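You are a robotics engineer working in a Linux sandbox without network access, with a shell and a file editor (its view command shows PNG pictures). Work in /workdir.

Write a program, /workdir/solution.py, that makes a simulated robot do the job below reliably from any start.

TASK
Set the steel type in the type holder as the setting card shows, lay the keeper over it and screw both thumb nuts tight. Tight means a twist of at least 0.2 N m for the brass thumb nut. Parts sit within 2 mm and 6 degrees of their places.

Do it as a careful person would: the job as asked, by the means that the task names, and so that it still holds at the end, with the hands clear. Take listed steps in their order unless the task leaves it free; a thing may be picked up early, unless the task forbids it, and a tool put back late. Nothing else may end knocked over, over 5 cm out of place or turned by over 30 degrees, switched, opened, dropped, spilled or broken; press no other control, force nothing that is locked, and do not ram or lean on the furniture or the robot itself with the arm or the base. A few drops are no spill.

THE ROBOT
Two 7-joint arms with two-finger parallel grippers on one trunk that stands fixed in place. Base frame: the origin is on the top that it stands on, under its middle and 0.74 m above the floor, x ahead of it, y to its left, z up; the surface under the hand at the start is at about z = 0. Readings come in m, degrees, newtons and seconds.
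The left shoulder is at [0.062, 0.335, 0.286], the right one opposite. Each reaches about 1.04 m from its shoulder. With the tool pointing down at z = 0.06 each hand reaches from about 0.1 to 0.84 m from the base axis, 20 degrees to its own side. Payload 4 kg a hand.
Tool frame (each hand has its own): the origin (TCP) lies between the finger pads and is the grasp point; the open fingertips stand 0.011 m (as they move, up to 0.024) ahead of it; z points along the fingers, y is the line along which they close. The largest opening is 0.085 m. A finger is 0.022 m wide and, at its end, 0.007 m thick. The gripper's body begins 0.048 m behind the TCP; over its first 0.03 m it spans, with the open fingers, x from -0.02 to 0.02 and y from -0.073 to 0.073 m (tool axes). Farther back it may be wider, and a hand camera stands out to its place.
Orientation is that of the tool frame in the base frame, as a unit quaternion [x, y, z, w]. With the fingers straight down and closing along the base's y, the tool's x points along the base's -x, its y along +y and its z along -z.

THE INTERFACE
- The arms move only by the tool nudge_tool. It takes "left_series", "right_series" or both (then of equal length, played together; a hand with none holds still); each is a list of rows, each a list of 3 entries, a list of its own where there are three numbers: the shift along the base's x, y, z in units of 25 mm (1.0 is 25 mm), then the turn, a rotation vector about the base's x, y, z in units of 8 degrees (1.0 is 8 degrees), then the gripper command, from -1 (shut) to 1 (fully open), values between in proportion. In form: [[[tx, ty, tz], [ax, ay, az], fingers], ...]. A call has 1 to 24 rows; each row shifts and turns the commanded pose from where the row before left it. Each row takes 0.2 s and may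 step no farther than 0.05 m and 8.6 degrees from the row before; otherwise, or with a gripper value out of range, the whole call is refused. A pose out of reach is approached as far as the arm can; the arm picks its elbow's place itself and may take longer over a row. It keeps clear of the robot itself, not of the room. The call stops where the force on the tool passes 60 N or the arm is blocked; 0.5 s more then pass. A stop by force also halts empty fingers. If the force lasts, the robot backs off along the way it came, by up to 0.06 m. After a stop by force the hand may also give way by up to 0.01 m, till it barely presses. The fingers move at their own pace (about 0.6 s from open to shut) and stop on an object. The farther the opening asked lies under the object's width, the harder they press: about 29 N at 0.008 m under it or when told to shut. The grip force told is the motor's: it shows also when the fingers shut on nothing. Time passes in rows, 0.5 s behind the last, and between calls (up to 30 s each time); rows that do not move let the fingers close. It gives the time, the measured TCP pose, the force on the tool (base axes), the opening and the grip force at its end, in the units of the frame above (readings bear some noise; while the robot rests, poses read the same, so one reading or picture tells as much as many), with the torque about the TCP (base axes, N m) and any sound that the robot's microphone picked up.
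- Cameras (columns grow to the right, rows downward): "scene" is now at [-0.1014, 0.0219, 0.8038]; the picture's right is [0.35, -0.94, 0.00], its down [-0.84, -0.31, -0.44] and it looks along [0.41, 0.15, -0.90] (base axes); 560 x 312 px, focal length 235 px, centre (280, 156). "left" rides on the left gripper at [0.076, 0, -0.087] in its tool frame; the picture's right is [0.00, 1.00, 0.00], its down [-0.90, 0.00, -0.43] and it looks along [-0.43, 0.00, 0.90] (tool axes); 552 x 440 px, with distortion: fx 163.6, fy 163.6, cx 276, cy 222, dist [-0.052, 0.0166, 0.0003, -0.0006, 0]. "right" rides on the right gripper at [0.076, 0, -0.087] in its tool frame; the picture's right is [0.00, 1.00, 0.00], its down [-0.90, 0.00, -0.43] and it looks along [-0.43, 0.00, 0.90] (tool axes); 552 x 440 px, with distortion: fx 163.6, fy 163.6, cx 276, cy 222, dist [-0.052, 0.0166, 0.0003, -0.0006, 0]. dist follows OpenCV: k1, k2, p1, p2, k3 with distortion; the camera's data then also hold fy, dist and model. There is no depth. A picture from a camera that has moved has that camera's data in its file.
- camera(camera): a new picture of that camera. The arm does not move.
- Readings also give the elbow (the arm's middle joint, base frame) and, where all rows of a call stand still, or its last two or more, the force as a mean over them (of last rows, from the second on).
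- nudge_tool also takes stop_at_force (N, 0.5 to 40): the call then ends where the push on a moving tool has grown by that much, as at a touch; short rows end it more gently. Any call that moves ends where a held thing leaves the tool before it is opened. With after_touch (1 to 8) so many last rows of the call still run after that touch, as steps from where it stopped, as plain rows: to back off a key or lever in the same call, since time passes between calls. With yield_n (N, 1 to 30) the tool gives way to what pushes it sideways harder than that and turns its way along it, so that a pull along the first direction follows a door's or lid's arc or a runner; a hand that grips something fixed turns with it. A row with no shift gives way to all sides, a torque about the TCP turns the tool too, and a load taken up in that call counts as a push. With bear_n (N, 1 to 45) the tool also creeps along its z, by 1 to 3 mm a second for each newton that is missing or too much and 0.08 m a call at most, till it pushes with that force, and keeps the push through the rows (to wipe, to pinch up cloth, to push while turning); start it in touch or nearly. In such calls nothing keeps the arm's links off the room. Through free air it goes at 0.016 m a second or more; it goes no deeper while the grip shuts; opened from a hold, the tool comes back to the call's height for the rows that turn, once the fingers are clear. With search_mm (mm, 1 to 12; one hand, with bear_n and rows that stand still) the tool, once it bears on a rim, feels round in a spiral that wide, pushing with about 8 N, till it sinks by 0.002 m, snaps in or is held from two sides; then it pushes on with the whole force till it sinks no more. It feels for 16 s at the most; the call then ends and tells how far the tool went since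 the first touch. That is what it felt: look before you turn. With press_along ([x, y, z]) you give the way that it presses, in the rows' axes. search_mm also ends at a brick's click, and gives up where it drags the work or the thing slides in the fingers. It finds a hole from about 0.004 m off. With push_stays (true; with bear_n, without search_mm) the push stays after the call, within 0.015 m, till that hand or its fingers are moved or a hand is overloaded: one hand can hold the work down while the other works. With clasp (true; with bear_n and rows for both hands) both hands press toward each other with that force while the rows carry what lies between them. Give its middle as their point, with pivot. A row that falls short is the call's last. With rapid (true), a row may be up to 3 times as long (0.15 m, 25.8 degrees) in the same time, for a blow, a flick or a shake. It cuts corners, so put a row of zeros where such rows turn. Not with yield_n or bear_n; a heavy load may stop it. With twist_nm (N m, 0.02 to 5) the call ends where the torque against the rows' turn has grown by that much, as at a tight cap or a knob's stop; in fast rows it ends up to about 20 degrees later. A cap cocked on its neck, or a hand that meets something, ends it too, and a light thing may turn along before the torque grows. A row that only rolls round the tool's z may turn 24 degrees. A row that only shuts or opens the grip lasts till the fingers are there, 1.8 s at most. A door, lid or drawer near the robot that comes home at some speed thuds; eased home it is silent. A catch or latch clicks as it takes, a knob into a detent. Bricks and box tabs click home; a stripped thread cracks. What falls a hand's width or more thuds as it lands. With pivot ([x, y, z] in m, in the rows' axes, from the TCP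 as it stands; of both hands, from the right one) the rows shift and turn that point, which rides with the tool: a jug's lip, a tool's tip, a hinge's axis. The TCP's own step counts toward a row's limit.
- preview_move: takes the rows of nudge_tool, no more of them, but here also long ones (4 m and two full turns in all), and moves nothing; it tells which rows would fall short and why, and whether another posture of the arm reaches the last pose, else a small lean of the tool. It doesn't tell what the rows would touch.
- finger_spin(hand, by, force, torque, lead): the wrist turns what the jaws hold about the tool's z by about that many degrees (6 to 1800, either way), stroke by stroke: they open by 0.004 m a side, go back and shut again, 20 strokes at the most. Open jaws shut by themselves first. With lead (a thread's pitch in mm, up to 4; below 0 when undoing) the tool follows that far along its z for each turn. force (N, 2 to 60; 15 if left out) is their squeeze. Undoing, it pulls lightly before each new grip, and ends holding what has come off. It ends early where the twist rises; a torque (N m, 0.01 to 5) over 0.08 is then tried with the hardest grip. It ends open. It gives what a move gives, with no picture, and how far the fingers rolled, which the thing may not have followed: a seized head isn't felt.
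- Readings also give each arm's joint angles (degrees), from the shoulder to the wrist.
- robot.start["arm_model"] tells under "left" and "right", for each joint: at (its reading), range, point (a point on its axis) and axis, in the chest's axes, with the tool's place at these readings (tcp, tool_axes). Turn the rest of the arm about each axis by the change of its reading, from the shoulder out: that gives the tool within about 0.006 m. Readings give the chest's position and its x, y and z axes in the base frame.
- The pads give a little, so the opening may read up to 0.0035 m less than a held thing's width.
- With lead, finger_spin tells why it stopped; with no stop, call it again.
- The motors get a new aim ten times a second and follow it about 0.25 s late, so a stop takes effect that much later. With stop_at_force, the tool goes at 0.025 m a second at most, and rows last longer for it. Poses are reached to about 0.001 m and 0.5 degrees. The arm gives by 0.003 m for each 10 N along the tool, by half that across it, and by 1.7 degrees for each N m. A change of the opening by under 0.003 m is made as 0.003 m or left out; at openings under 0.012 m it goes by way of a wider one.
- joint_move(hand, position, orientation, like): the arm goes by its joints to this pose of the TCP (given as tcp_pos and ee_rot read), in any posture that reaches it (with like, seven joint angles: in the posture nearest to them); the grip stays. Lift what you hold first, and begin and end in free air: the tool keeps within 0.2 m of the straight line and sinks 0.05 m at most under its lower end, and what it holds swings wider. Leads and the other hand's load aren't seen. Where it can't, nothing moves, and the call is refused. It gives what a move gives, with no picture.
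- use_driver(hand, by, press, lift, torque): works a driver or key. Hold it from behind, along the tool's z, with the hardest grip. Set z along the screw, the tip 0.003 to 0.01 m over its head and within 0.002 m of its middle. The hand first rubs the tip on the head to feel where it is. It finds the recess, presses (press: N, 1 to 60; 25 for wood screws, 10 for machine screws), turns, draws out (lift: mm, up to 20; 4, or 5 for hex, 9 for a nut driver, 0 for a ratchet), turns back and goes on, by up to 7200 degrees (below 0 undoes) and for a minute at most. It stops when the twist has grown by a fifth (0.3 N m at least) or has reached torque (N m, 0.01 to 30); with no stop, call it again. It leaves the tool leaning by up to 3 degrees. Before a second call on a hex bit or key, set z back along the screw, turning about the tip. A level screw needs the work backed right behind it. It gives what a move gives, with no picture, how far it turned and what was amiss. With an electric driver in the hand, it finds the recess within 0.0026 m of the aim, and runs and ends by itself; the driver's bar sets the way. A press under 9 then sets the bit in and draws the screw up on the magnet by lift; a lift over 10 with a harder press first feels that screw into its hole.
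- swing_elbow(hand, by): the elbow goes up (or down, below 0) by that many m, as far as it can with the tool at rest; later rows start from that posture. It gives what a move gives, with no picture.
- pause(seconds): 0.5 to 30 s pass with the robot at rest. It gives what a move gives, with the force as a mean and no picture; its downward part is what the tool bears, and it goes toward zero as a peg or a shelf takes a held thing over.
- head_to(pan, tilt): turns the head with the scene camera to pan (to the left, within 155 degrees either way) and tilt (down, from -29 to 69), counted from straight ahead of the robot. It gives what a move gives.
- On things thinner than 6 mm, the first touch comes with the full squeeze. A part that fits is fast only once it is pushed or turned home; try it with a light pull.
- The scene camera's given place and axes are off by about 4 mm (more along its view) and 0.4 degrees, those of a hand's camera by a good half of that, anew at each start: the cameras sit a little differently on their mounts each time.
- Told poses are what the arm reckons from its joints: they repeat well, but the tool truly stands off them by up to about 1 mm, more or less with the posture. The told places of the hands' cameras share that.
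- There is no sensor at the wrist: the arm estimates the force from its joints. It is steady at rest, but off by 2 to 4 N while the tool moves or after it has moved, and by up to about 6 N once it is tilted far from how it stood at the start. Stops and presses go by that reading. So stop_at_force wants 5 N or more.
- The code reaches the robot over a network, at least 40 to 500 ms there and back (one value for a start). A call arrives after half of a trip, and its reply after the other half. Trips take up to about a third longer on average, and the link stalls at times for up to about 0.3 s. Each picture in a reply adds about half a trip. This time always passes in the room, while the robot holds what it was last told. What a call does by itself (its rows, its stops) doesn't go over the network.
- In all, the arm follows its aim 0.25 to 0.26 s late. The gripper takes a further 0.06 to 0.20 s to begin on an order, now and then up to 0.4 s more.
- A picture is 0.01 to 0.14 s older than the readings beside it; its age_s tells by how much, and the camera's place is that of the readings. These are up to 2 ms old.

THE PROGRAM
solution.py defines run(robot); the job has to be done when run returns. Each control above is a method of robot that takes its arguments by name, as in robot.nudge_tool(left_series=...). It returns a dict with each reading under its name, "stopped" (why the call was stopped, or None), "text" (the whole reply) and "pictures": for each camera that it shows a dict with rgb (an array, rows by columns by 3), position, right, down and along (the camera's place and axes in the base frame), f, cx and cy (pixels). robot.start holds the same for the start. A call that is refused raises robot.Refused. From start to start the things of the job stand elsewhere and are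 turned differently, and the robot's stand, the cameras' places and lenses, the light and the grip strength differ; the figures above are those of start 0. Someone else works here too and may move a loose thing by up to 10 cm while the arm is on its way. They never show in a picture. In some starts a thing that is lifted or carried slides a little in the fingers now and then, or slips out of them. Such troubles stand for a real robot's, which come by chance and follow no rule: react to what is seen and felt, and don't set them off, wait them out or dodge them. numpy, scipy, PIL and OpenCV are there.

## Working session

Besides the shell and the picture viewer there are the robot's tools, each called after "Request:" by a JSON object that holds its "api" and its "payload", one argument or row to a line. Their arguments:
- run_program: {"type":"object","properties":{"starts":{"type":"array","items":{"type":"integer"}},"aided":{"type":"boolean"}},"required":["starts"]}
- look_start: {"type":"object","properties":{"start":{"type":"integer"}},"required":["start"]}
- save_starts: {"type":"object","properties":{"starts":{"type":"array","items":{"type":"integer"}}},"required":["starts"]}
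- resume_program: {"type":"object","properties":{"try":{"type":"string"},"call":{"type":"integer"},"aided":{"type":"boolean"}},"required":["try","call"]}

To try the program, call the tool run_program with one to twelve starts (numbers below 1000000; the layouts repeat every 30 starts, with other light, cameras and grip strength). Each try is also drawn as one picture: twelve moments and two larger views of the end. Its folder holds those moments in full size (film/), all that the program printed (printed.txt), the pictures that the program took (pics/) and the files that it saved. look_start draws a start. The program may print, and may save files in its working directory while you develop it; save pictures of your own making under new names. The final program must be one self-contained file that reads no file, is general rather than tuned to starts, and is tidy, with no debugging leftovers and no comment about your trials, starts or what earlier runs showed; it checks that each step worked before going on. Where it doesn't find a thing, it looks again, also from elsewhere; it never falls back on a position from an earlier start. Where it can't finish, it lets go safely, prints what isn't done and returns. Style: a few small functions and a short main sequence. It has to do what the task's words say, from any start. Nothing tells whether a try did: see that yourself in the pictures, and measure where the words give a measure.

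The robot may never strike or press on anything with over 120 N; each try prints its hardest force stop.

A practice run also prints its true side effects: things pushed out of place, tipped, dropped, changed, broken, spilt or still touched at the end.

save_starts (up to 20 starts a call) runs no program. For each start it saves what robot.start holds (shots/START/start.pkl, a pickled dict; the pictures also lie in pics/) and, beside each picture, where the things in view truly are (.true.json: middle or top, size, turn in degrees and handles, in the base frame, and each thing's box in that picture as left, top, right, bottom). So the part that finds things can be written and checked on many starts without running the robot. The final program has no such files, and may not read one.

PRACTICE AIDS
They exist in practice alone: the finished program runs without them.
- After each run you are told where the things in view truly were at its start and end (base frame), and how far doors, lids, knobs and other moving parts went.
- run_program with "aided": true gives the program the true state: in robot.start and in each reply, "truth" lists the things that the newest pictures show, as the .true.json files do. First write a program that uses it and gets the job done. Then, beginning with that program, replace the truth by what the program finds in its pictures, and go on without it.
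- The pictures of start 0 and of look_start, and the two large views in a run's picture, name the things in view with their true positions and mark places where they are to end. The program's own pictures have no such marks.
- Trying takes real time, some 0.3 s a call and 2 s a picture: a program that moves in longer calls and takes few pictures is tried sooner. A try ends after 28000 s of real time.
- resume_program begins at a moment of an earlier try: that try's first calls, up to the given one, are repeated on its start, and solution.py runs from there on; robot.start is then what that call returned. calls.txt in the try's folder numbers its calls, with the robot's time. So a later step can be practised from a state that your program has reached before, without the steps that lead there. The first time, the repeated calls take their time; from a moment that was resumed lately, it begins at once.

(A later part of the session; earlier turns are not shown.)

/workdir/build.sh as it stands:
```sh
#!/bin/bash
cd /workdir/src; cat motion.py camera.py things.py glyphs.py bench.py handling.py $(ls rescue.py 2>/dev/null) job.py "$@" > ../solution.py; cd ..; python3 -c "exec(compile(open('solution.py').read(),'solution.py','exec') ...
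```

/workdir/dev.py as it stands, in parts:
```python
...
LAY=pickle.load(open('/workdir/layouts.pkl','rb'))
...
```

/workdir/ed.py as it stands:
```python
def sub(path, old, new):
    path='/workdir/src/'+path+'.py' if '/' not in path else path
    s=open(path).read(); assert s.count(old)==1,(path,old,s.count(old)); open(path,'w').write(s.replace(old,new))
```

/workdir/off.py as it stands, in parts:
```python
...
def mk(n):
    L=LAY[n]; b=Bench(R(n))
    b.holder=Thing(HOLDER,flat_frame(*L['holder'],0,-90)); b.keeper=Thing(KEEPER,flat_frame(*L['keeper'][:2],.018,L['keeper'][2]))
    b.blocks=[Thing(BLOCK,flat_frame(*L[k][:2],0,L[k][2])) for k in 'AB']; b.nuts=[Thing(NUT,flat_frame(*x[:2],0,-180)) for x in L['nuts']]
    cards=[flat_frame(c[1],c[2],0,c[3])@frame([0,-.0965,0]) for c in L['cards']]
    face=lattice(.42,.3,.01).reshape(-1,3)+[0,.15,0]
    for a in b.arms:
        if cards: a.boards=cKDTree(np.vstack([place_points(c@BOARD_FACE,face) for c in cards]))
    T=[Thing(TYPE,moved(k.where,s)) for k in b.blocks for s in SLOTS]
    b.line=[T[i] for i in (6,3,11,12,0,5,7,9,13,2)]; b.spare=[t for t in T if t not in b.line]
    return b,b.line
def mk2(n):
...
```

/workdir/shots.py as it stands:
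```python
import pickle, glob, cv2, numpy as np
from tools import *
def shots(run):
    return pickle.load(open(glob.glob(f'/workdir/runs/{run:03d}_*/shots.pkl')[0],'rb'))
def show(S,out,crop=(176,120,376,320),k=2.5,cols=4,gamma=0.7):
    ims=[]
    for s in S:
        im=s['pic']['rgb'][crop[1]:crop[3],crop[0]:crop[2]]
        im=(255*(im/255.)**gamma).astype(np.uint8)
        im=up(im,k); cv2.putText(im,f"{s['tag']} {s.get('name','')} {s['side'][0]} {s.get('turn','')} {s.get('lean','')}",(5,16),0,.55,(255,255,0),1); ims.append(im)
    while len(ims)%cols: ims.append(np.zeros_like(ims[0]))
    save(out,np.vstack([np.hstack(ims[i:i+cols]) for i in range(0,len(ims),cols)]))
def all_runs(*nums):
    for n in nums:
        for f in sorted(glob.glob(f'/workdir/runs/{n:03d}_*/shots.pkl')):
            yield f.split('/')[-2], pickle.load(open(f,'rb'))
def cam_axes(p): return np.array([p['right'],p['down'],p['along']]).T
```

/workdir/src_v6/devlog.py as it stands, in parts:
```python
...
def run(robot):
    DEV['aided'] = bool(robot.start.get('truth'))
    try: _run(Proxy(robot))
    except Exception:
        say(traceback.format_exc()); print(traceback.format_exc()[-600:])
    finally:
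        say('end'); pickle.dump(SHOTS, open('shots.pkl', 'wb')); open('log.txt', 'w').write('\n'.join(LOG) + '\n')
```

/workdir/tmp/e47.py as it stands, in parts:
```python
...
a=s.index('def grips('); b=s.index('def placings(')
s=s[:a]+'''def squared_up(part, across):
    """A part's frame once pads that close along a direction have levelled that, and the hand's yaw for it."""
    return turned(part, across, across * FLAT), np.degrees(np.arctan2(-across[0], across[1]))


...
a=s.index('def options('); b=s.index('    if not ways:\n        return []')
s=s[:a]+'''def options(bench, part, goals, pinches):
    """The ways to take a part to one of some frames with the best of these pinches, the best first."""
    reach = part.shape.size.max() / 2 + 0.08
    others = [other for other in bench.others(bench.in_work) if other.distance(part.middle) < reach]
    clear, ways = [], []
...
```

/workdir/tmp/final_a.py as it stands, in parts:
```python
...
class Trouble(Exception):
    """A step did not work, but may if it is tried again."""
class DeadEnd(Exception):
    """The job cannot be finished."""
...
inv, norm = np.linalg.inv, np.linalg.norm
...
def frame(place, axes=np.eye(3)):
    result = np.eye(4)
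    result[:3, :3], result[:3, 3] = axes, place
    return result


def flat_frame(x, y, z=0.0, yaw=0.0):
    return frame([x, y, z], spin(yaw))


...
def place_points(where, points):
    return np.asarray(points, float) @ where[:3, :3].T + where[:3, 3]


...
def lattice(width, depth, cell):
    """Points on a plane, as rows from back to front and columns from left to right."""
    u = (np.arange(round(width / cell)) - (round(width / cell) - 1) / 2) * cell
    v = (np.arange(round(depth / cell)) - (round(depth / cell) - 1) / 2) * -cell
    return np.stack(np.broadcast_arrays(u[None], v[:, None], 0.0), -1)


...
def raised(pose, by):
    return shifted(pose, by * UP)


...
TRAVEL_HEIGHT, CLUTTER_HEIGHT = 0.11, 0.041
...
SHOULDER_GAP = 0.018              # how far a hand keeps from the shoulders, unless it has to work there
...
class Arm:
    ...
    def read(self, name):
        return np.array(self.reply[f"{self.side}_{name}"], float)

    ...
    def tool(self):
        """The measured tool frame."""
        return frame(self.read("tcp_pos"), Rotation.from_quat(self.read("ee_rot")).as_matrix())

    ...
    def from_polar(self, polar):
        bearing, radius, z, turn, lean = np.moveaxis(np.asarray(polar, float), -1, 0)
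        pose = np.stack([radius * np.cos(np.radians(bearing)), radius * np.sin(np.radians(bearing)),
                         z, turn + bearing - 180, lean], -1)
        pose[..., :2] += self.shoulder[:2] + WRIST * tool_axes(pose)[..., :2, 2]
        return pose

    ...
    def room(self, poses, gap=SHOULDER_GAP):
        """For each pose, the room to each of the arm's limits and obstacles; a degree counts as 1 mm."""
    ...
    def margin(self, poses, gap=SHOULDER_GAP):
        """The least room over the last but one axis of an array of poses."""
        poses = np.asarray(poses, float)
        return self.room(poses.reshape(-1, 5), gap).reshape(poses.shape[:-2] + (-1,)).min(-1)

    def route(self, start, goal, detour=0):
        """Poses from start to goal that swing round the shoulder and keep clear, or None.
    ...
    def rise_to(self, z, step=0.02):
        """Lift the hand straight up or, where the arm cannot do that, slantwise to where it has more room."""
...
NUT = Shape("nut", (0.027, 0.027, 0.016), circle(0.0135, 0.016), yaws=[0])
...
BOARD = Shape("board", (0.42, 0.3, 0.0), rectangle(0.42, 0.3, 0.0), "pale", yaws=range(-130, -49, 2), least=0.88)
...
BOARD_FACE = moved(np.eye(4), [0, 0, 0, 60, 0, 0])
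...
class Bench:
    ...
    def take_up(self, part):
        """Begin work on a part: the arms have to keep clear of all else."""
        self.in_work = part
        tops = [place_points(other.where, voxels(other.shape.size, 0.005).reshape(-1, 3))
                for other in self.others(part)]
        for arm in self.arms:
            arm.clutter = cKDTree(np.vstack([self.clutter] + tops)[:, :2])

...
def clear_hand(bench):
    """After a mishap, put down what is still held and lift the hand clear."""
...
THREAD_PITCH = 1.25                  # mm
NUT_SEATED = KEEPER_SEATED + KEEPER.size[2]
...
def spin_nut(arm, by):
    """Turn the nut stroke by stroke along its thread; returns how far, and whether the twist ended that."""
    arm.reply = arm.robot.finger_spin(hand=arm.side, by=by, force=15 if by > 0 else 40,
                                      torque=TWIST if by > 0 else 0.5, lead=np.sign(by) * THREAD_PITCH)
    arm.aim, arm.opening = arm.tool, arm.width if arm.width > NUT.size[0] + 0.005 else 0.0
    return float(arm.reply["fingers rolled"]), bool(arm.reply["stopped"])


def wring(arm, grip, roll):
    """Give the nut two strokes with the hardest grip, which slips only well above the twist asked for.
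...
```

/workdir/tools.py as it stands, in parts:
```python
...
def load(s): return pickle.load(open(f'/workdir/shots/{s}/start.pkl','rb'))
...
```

```bash
cd /workdir && cat tmp/t31.py; echo ------; cat tmp/t32.py; cat dev.py; python3 -c "
import pickle
L=pickle.load(open('layouts.pkl','rb'))
for n in sorted(L): print(n, L[n]['cards'], L[n]['keeper'])"
```

```text
from off import *
half=int(sys.argv[1])
for n in range(half,30,2):
    res=[]
    for bulge in (0,0.015):
        g['SHOULDER_GAP']=bulge
        b,line=mk2(n); out=''
        for i,p in enumerate(line):
            b.take_up(p); w=options(b,p,[pocket(b,i)],grips(p,SEAT_LEANS[TYPE]))
            out+=(w[0].arm.side[0] if w[0].width>.015 else w[0].arm.side[0].upper())+str(int(max(abs(w[0].pick[4]),abs(w[0].place[4]))//8)) if w else '--'
            p.where=pocket(b,i)
        b.take_up(b.keeper); w=options(b,b.keeper,seats_on_holder(b,KEEPER_SEATED*UP,180),grips(b.keeper,[0])); out+=f' k{len(w)} n'
        b.keeper.where=moved(b.holder.where,KEEPER_SEATED*UP)
        for nut in b.nuts:
            b.take_up(nut)
            for stud in STUDS: out+=f" {len(options(b,nut,seats_on_holder(b,stud,20),grips(nut,[0])))}"
        res.append(out)
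    print(n,res[0],'' if res[0]==res[1] else '-> '+res[1],flush=True)
------
from off import *
half=int(sys.argv[1])
for n in range(half,30,2):
    b,line=mk2(n); out=[]
    def aim_pairs(arm,base,place):
        middles = arm.viewpoints(base.corners(0.006), UP, 0.13, place, np.linspace(-0.108, 0.108, 7)[:, None] * base.where[:3, 0], share=0.5)
        pairs = [[shifted(middle, side * tool_axes(middle)[:, 1]) for side in (-0.04, 0.04)] for middle in middles[:200]]
        pairs=[p for p in pairs if arm.margin(p)>0]
        return f"{len(pairs)}:{abs(wrap(pairs[0][0][3]-place[3])):.0f}" if pairs else 'NONE'
    def check(p,goals,leans,base):
        b.take_up(p); w=options(b,p,goals,grips(p,leans))
        if not w: return '--'
        w=w[0]; arm=w.arm; arm.part=p; r=aim_pairs(arm,base,w.place); ok=arm.route(over(w.pick),over(w.place)) is not None; arm.part=None
        return r+('' if ok else 'NOROUTE')
    for i,p in enumerate(line):
        out.append(check(p,[pocket(b,i)],SEAT_LEANS[TYPE],b.holder)); p.where=pocket(b,i)
    out.append('k'+check(b.keeper,seats_on_holder(b,KEEPER_SEATED*UP,180),[0],b.holder)); b.keeper.where=moved(b.holder.where,KEEPER_SEATED*UP)
    for nut in b.nuts:
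        for stud in STUDS: out.append(check(nut,seats_on_holder(b,stud,20),[0],b.keeper))
    print(n,*out,flush=True)
import sys, pickle, numpy as np
sys.path.insert(0,'/workdir')
from shots import *
from scipy.spatial.transform import Rotation
np.set_printoptions(precision=2,suppress=True,linewidth=220,legacy='1.25')
def use(*names):
    g={}
    exec(compile(''.join(open(f'/workdir/src/{n}.py').read() for n in names),'src','exec'),g)
    return g
LAY=pickle.load(open('/workdir/layouts.pkl','rb'))
def view_of(g,s,lens):
    v=g['View'](s['pic'],lens,g['frame'](s['tcp'],Rotation.from_quat(s['rot']).as_matrix()),s['width']); v.s=s; return v
def views_of(g,S,tags,lenses=None):
    lenses=lenses if lenses is not None else {}
    return [view_of(g,s,lenses.setdefault(s['side'],g['Lens']())) for s in S if s['tag'] in tags]
0 [('setting card', 0.552, 0.366, -80.0), ('type holder leaflet', 0.578, -0.09, -89.0)] [0.347, 0.233, -76.0]
1 [('setting card', 0.567, -0.058, -94.0), ('type holder leaflet', 0.536, -0.543, -78.0)] [0.375, -0.177, -112.0]
2 [('setting card', 0.523, 0.308, -90.0)] [0.341, 0.125, -95.0]
3 [('type holder leaflet', 0.49, -0.573, -98.0), ('setting card', 0.508, -0.058, -101.0)] [0.279, -0.194, -79.0]
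4 [] [0.386, 0.159, -87.0]
5 [] [0.343, 0.113, -108.0]
6 [('setting card', 0.518, 0.302, -93.0)] [0.324, 0.15, -111.0]
7 [('type holder leaflet', 0.514, -0.093, -90.0), ('setting card', 0.526, 0.346, -89.0)] [0.359, 0.116, -80.0]
8 [('setting card', 0.511, 0.346, -95.0)] [0.344, 0.131, -88.0]
9 [('type holder leaflet', 0.512, -0.198, -87.0)] [0.282, 0.11, -88.0]
10 [('setting card', 0.516, 0.36, -93.0), ('type holder leaflet', 0.582, -0.105, -84.0)] [0.338, 0.142, -99.0]
11 [('setting card', 0.527, 0.351, -92.0), ('type holder leaflet', 0.527, -0.122, -96.0)] [0.328, 0.216, -80.0]
12 [('setting card', 0.592, 0.328, -89.0)] [0.395, 0.151, -103.0]
13 [('type holder leaflet', 0.508, -0.555, -86.0), ('setting card', 0.56, -0.035, -90.0)] [0.364, -0.19, -113.0]
14 [('setting card', 0.578, 0.329, -86.0)] [0.39, 0.155, -111.0]
15 [('setting card', 0.486, 0.325, -86.0), ('type holder leaflet', 0.528, -0.124, -86.0)] [0.276, 0.125, -86.0]
16 [('type holder leaflet', 0.537, -0.097, -82.0), ('setting card', 0.509, 0.352, -90.0)] [0.342, 0.117, -103.0]
17 [('setting card', 0.568, 0.324, -84.0), ('type holder leaflet', 0.54, -0.203, -81.0)] [0.342, 0.126, -102.0]
18 [('setting card', 0.527, 0.345, -90.0)] [0.365, 0.208, -100.0]
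19 [] [0.353, 0.117, -91.0]
20 [] [0.401, 0.176, -90.0]
21 [('type holder leaflet', 0.527, -0.159, -95.0)] [0.349, 0.202, -107.0]
22 [('setting card', 0.588, -0.014, -94.0), ('type holder leaflet', 0.565, -0.497, -93.0)] [0.379, -0.172, -108.0]
23 [('setting card', 0.514, 0.327, -96.0)] [0.333, 0.121, -99.0]
24 [('setting card', 0.494, 0.256, -100.0)] [0.305, 0.146, -86.0]
25 [('setting card', 0.561, 0.383, -92.0)] [0.397, 0.207, -90.0]
26 [('setting card', 0.496, 0.373, -75.0)] [0.262, 0.176, -90.0]
27 [('setting card', 0.525, 0.295, -95.0)] [0.323, 0.137, -90.0]
28 [('setting card', 0.601, 0.319, -80.0)] [0.395, 0.171, -91.0]
29 [('type holder leaflet', 0.555, -0.07, -91.0)] [0.4, 0.208, -90.0]
```

```bash
cd /workdir && rm -rf src_v7 && cp -r src src_v7 && cat > tmp/fill.py <<'EOF'
from off import *
import glob, os, re
B={}
for d in sorted(glob.glob('runs/*_start*'))[::-1]:
    n=int(d.split('start')[1])%30
    if len(B.get(n,{}))==2 or not os.path.exists(d+'/shots.pkl'): continue
    try: S=pickle.load(open(d+'/shots.pkl','rb'))
    except Exception: continue
    for s in S[:30]:
        for t in s.get('truth') or []:
            if t['name'] in ('setting card','type holder leaflet'): B.setdefault(n,{}).setdefault(t['name'],(t['name'],*t['centre'][:2],t['yaw']))
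for n in range(30):
    for c in LAY[n]['cards']: B.setdefault(n,{}).setdefault(c[0],c)
    LAY[n]['cards']=list(B.get(n,{}).values()); print(n,len(LAY[n]['cards']),end='; ')
pickle.dump(LAY,open('layouts.pkl','wb'))
EOF
cp layouts.pkl tmp/layouts_old.pkl; ./py tmp/fill.py; (./py tmp/t32.py 0 > tmp/t32_a0.txt & ./py tmp/t32.py 1 > tmp/t32_a1.txt; wait); sort -n tmp/t32_a?.txt | cut -c1-170
```

```text
0 2; 1 2; 2 2; 3 2; 4 2; 5 2; 6 2; 7 2; 8 2; 9 2; 10 2; 11 2; 12 2; 13 2; 14 2; 15 2; 16 2; 17 2; 18 2; 19 2; 20 1; 21 2; 22 2; 23 2; 24 2; 25 1; 26 2; 27 2; 28 2; 29 2; 0 200:0 138:0 199:0 199:0 159:0 139:0 199:0 199:0 199:0 157:0 k199:0 -- 143:0 164:0 165:0
1 200:0 179:0 200:0 200:0 200:0 200:0 200:0 200:0 200:0 200:0 k200:0 183:0 186:0 184:0 --
2 200:0 200:0 200:0 190:0 200:0 200:0 200:0 190:0 190:0 200:0 k200:0 -- 178:0 200:0 200:0
3 163:0 155:0 174:15 174:15 163:0 163:0 174:0 172:15 172:15 163:0 k163:0 131:0 168:0 -- --
4 200:0 200:0 200:0 190:0 189:0 200:0 200:0 190:0 190:0 192:0 k200:0 200:0 200:0 200:0 200:0
5 200:0 200:0 190:0 190:0 200:0 200:0 190:0 190:0 190:0 200:0 k200:0 200:0 200:0 200:0 200:0
6 172:0 196:0 192:0 188:0 196:0 194:0 188:0 188:0 188:0 194:0 k194:0 -- 174:0 200:0 200:0
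7 200:0 200:0 190:0 190:0 175:0 200:0 200:0 190:0 190:0 200:0 k200:0 200:0 200:0 200:0 200:0
8 196:0 183:0 190:0 190:0 175:0 182:0 190:0 190:0 190:0 200:0 k200:0 -- 178:0 200:0 200:0
9 171:0 196:0 188:0 188:0 196:0 194:0 188:0 188:0 188:0 194:0 k194:0 -- 174:0 200:0 200:0
10 200:0 200:0 200:0 190:0 175:0 200:0 200:0 190:0 190:0 200:0 k200:0 200:0 176:0 200:0 200:0
11 200:0 138:0 199:0 199:0 139:0 138:0 199:0 199:0 199:0 147:0 k199:0 -- -- 164:0 165:0
12 200:0 200:0 190:0 190:0 192:0 200:0 190:0 190:0 190:0 192:0 k200:0 200:0 200:0 200:0 176:0
13 200:0 179:0 200:0 200:0 200:0 200:0 200:0 180:0 200:0 200:0 k200:0 183:0 186:0 184:0 --
14 200:0 200:0 190:0 190:0 200:0 200:0 190:0 190:0 190:0 200:0 k200:0 -- 178:0 200:0 200:0
15 167:0 196:0 188:0 188:0 196:0 194:0 188:0 188:0 188:0 194:0 k194:0 -- 174:0 200:0 200:0
16 200:0 200:0 200:0 190:0 190:0 200:0 190:0 190:0 190:0 190:0 k200:0 200:0 200:0 200:0 200:0
17 200:0 200:0 190:0 190:0 200:0 200:0 190:0 190:0 190:0 200:0 k200:0 -- 181:0 200:0 200:0
18 199:0 200:0 199:0 199:0 200:0 199:0 199:0 199:0 199:0 199:0 k199:0 -- 143:0 164:0 165:0
19 200:0 200:0 200:0 190:0 190:0 200:0 190:0 190:0 190:0 200:0 k200:0 -- 178:0 200:0 200:0
20 200:0 200:0 200:0 178:0 167:0 200:0 200:0 178:0 178:0 200:0 k200:0 -- 188:0 189:0 195:0
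21 200:0 138:0 199:0 199:0 139:0 200:0 199:0 199:0 199:0 139:0 k199:0 -- 143:0 162:0 165:0
22 200:0 179:0 200:0 169:0 200:0 200:0 200:0 200:0 171:0 200:0 k200:0 183:0 186:0 186:0 --
23 200:0 200:0 200:0 200:0 190:0 200:0 200:0 190:0 190:0 200:0 k200:0 -- 176:0 200:0 200:0
24 171:0 198:0 192:0 188:0 198:0 177:0 194:0 188:0 188:0 195:0 k194:0 200:0 200:0 200:0 200:0
25 200:0 200:0 200:0 178:0 174:0 200:0 200:0 200:0 178:0 200:0 k200:0 -- 189:0 189:0 195:0
26 194:0 198:0 192:0 188:0 198:0 170:0 194:0 188:0 188:0 195:0 k194:0 -- -- 200:0 200:0
27 192:0 200:0 200:0 200:0 200:0 200:0 200:0 200:0 190:0 200:0 k200:0 200:0 178:0 200:0 176:0
28 200:0 200:0 200:0 200:0 200:0 200:0 200:0 200:0 178:0 200:0 k200:0 -- 188:0 189:0 195:0
29 157:0 157:0 200:0 200:0 200:0 193:0 200:0 178:0 178:0 200:0 k200:0 -- 189:0 189:0 195:0
```

```bash
cd /workdir && cat > tmp/e1.py <<'EOF'
from ed import sub
sub('motion', '''TRAVEL_HEIGHT, CLUTTER_HEIGHT = 0.11, 0.041''', '''TRAVEL_HEIGHT, CLUTTER_HEIGHT, OVER_BOARDS = 0.11, 0.041, 0.31''')
sub('motion', '''SHOULDER_GAP = 0.018              # how far a hand keeps from the shoulders, unless it has to work there
''', '''GAP = 0.018                       # how far a hand keeps from shoulders and boards, unless it has to work there
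BERTH = 0.02                      # and how much farther from the boards when it only passes them
ROLL, BOARDS = 5, 8               # the places of these two among the arm's limits
''')
sub('motion', 'def room(self, poses, gap=SHOULDER_GAP):', 'def room(self, poses, gap=GAP):')
sub('motion', 'def margin(self, poses, gap=SHOULDER_GAP):', 'def margin(self, poses, gap=GAP):')
sub('motion', 'np.min(boards - radius, axis=1) - 0.012,', 'np.min(boards - radius, axis=1) - 0.012 - gap,')
sub('motion', '''        floor = np.minimum(0.0, self.room([start, goal]).min(0) - 0.002)
        floor[5] = -1.0 if abs(a[3]) > 150 else floor[5]
''', '''        ends = np.array([start, goal])
        at_ends = self.room(ends) - 0.002
        floor = np.minimum(0.0, at_ends.min(0))
        floor[ROLL] = -1.0 if abs(a[3]) > 150 else floor[ROLL]
''')
sub('motion', '''            if np.all(self.room(poses) >= floor):
                return poses
''', '''            room = self.room(poses)
            berth = np.min(at_ends[:, BOARDS] + 0.15 * norm(poses[:, None, :3] - ends[:, :3], axis=-1), axis=1)
            if np.all(room >= floor) and np.all(room[:, BOARDS] >= np.minimum(berth, BERTH)):
                return poses
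''')
sub('motion', '''        self.part = self.held = None      # the thing in the fingers, and its frame in the tool frame
''', '''        self.part = self.held = None      # the thing in the fingers, and its frame in the tool frame
        self.knocks = 0
''')
sub('motion', '''                    raise Trouble("a part slipped out of the fingers")
                return False
''', '''                    raise Trouble("a part slipped out of the fingers")
                self.knocks += self.knocked
                if self.knocked and self.knocks > 2:
                    raise DeadEnd(f"the {self.side} hand keeps running into something")
                return False
''')
sub('motion', '''    @property
    def pose(self):
''', '''    @property
    def knocked(self):
        """Whether the last move ended hard against something."""
        return any(words in (self.reply["stopped"] or "") for words in ("passed its limit", "was blocked"))

    @property
    def pose(self):
''')
sub('motion', '''        raise Trouble(f"the {self.side} arm does not get through")
''', '''        if self.knocked:
            self.rise_to(OVER_BOARDS, 0.01)
        raise Trouble(f"the {self.side} arm does not get through")
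''')
sub('motion', 'home = self.from_polar([75.0 * self.sign, 0.42, 0.31, 0.0, 0.0])', 'home = self.from_polar([75.0 * self.sign, 0.42, OVER_BOARDS, 0.0, 0.0])')
sub('bench', 'arm.rise_to(0.31, 0.04)', 'arm.rise_to(OVER_BOARDS, 0.04)')
sub('bench', '0.42, 0.31, turn * arm.sign, lean]', '0.42, OVER_BOARDS, turn * arm.sign, lean]')
sub('bench', '''    face = lattice(*BOARD.size[:2], 0.01).reshape(-1, 3) + [0, BOARD.size[1] / 2, 0]''', '''    face = lattice(BOARD.size[0] + 0.04, BOARD.size[1], 0.01).reshape(-1, 3) + [0, BOARD.size[1] / 2, 0]''')
sub('job', '''        with suppress(Trouble):
            clear_hand(bench)
        if arm and arm.part:''', '''        with suppress(Trouble, DeadEnd):
            clear_hand(bench)
        if arm and arm.part:''')
sub('job', 'except (Trouble, bench.robot.Refused) as trouble:', 'except (Trouble, DeadEnd, bench.robot.Refused) as trouble:')
sub('job', '''    """Spin the nut in the fingers down its stud; returns whether it came tight on the keeper."""
    to_go, roll, wrung = arm.load_height - NUT_SEATED, arm.roll, False
    seated, arm.part = raised(arm.pose, arm.tool[2, 3] - arm.pose[2] - to_go), None
    for _ in range(10):
        turned_by, stopped = spin_nut(arm, 1080 if to_go > 0.001 else 360)
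        to_go -= turned_by / 360 * THREAD_PITCH / 1000
        if (stopped and to_go > 0.004) or to_go < -0.005:
            break
        if stopped and wrung and turned_by < 45:
            return True
        wrung = stopped
        if stopped:
            wring(arm, seated, roll)
    return False
''', '''    """Spin the nut in the fingers down its stud; returns whether it came tight on the keeper.

    It is tight if, once it has been wrung, the twist stops the next stroke. The fingers may slip on a tight nut
    before that, so it also counts if the twist has been felt and they have rolled well past the end of the thread.
    """
    to_go, roll, felt = arm.load_height - NUT_SEATED, arm.roll, 0
    seated, arm.part = raised(arm.pose, arm.tool[2, 3] - arm.pose[2] - to_go), None
    for _ in range(12):
        turned_by, stopped = spin_nut(arm, 1080 if to_go > 0.001 else 360)
        to_go -= turned_by / 360 * THREAD_PITCH / 1000
        if stopped and (to_go > 0.004 or arm.width < NUT.size[0] / 2):
            break
        if felt and stopped and turned_by < 45:
            return True
        felt += stopped
        if felt or to_go < -0.002:
            wring(arm, seated, roll)
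        if to_go < -0.005:
            break
    return felt > 0 and to_go < -0.005
''')
EOF
./py tmp/e1.py && sed -i 's/face=lattice(.42,.3,.01)/face=lattice(.46,.3,.01)/' off.py && ./build.sh && (./py tmp/t32.py 0 > tmp/t32_b0.txt & ./py tmp/t32.py 1 > tmp/t32_b1.txt; wait); diff <(sort -n tmp/t32_a?.txt) <(sort -n tmp/t32_b?.txt) | cut -c1-170
```

```text
1765 solution.py
14c14
< 13 200:0 179:0 200:0 200:0 200:0 200:0 200:0 180:0 200:0 200:0 k200:0 183:0 186:0 184:0 --
---
> 13 200:0 179:0 200:0 200:0 200:0 200:0 200:0 180:0 200:0 200:0 k200:0 183:0 186:0 183:0 --
```

```bash
cd /workdir && cat > tmp/e2.py <<'EOF'
from ed import sub
sub('job', 'to_go, roll, felt = arm.load_height - NUT_SEATED, arm.roll, 0', 'to_go, roll, felt = arm.load_height - NUT_SEATED, arm.roll, False')
sub('job', '''arm.width < NUT.size[0] / 2):
            break
''', '''arm.width < NUT.size[0] / 2):
            return False
''')
sub('job', 'felt += stopped', 'felt = felt or stopped')
sub('job', '''        if to_go < -0.005:
            break
    return felt > 0 and to_go < -0.005
''', '''        if to_go < -0.005:
            return felt
    return False
''')
EOF
./py tmp/e2.py && ./build.sh && cat > tmp/r1.py <<'EOF'
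from off import *
import glob, os
old={}
exec(compile(''.join(open(f'/workdir/src_v7/{n}.py').read() for n in ('motion','camera','things','glyphs','bench','handling','rescue','job')),'old','exec'),old)
tot=np.zeros(6)
for pat in sys.argv[1:]:
  for d in sorted(glob.glob(pat)):
    S=pickle.load(open(d+'/shots.pkl','rb')); n=int(d.split('start')[1])%30
    b,line=mk2(n); b.take_up(line[0])
    cards=[flat_frame(c[1],c[2],0,c[3])@frame([0,-.0965,0]) for c in LAY[n]['cards']]
    face=lattice(.42,.3,.01).reshape(-1,3)+[0,.15,0]; true=cKDTree(np.vstack([place_points(c@BOARD_FACE,face) for c in cards]))
    olds=[old['Arm'](b.robot,s) for s in ('left','right')]
    for o,a in zip(olds,b.arms): o.boards=true; o.clutter=a.clutter
    last={}; res=[]; prev=None
    for s in S:
        if s['tag'].startswith('survey'): continue
        i=int(s['side']=='right'); a,o=b.arms[i],olds[i]
        home=a.from_polar([75.*a.sign,.42,.31,0,0])
        legs=[]
        goal=np.array(s['pose']); goal[2]=max(goal[2],.11)
        if prev is not None and prev[0]!=i:
            legs.append((prev[0],prev[1],b.arms[prev[0]].from_polar([75.*b.arms[prev[0]].sign,.42,.31,0,0]))); legs.append((i,home,goal))
        elif prev is not None: legs.append((i,prev[1],goal))
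        prev=(i,goal)
        for j,p,q in legs:
            w=b.arms[j].route(p,q); v=olds[j].route(p,q)
            cl=lambda x: np.nan if x is None else min(.2,olds[j].room(x)[:,8].min()+.012)
            res.append([v is None,w is None,0 if v is None or w is None else len(v),0 if v is None or w is None else len(w),cl(v),cl(w),min(.2,olds[j].room([p,q])[:,8].min()+.012)])
    r=np.array(res,float)
    print(d[5:],len(r),'none old/new',r[:,:2].sum(0),'len',r[:,2:4].sum(0),'min clear old/new/ends',(np.nanmin(r[:,4:],0)*1000).round(),'n<35mm',(r[:,4:]<.035).sum(0),flush=True)
EOF
(./py tmp/r1.py 'runs/053_*' > tmp/r1a.txt 2>&1 & ./py tmp/r1.py 'runs/044_*' > tmp/r1b.txt 2>&1; wait); cat tmp/r1a.txt tmp/r1b.txt
```

```text
1765 solution.py
053_start312 86 none old/new [0. 0.] len [965. 968.] min clear old/new/ends [ 22.  71. 114.] n<35mm [1 0 0]
053_start313 107 none old/new [0. 0.] len [1440. 1470.] min clear old/new/ends [17. 48. 48.] n<35mm [5 0 0]
053_start315 71 none old/new [0. 0.] len [762. 775.] min clear old/new/ends [29. 57. 79.] n<35mm [2 0 0]
053_start321 101 none old/new [0. 0.] len [1476. 1469.] min clear old/new/ends [16. 51. 57.] n<35mm [4 0 0]
053_start322 89 none old/new [0. 0.] len [952. 952.] min clear old/new/ends [49. 49. 49.] n<35mm [0 0 0]
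053_start323 126 none old/new [0. 0.] len [1605. 1635.] min clear old/new/ends [14. 27. 27.] n<35mm [8 2 4]
053_start324 89 none old/new [0. 0.] len [1085. 1111.] min clear old/new/ends [16. 34. 34.] n<35mm [5 1 2]
053_start325 71 none old/new [0. 0.] len [704. 704.] min clear old/new/ends [66. 66. 74.] n<35mm [0 0 0]
053_start327 155 none old/new [0. 0.] len [2028. 2053.] min clear old/new/ends [20. 53. 61.] n<35mm [5 0 0]
053_start328 82 none old/new [0. 0.] len [896. 896.] min clear old/new/ends [ 49.  61. 200.] n<35mm [0 0 0]
053_start329 89 none old/new [0. 0.] len [982. 982.] min clear old/new/ends [65. 65. 66.] n<35mm [0 0 0]
053_start356 71 none old/new [0. 0.] len [729. 741.] min clear old/new/ends [21. 54. 86.] n<35mm [2 0 0]
044_start130 73 none old/new [0. 0.] len [737. 737.] min clear old/new/ends [46. 70. 70.] n<35mm [0 0 0]
044_start132 71 none old/new [0. 0.] len [749. 759.] min clear old/new/ends [ 22.  55. 113.] n<35mm [1 0 0]
044_start134 89 none old/new [0. 0.] len [1015. 1030.] min clear old/new/ends [24. 52. 52.] n<35mm [2 0 0]
044_start136 116 none old/new [0. 0.] len [1442. 1447.] min clear old/new/ends [28. 50. 84.] n<35mm [2 0 0]
044_start137 80 none old/new [0. 0.] len [963. 971.] min clear old/new/ends [13. 51. 70.] n<35mm [2 0 0]
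044_start138 73 none old/new [0. 0.] len [830. 836.] min clear old/new/ends [21. 55. 70.] n<35mm [3 0 0]
044_start139 71 none old/new [0. 0.] len [741. 749.] min clear old/new/ends [38. 52. 74.] n<35mm [0 0 0]
044_start140 71 none old/new [0. 0.] len [734. 745.] min clear old/new/ends [53. 70. 72.] n<35mm [0 0 0]
044_start146 79 none old/new [0. 0.] len [943. 953.] min clear old/new/ends [20. 50. 83.] n<35mm [4 0 0]
044_start161 92 none old/new [0. 0.] len [1299. 1301.] min clear old/new/ends [ 15.  52. 108.] n<35mm [5 0 0]
044_start176 89 none old/new [0. 0.] len [1142. 1150.] min clear old/new/ends [14. 56. 57.] n<35mm [3 0 0]
044_start183 168 none old/new [0. 0.] len [2764. 2801.] min clear old/new/ends [20. 51. 67.] n<35mm [3 0 0]
```

```bash
cd /workdir && cat > tmp/mock.py <<'EOF'
from off import *
class M:
    class Refused(Exception): pass
    def __init__(s,n): s.start=load(n); s.n=0; s.hard=0
    def base(s,**k): return dict(s.start,**{'stopped':None,'text':'',**k})
    def nudge_tool(s,**k):
        s.hard+=1; return s.base(stopped='stopped in row 3 (left hand): the force on the tool passed its limit at 70 N')
    def preview_move(s,**k): return s.base()
    def pause(s,**k): return s.base()
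    def camera(s,**k): return s.base()
    def swing_elbow(s,**k): return s.base()
m=M(0); run(m); print(m.hard)
EOF
./py tmp/mock.py; ./build.sh devlog.py
```

```text
Stopped: the left hand keeps running into something. Not done: finding the parts, reading the card, setting the type, laying the keeper, screwing the thumb nuts tight.
3
1875 solution.py
```

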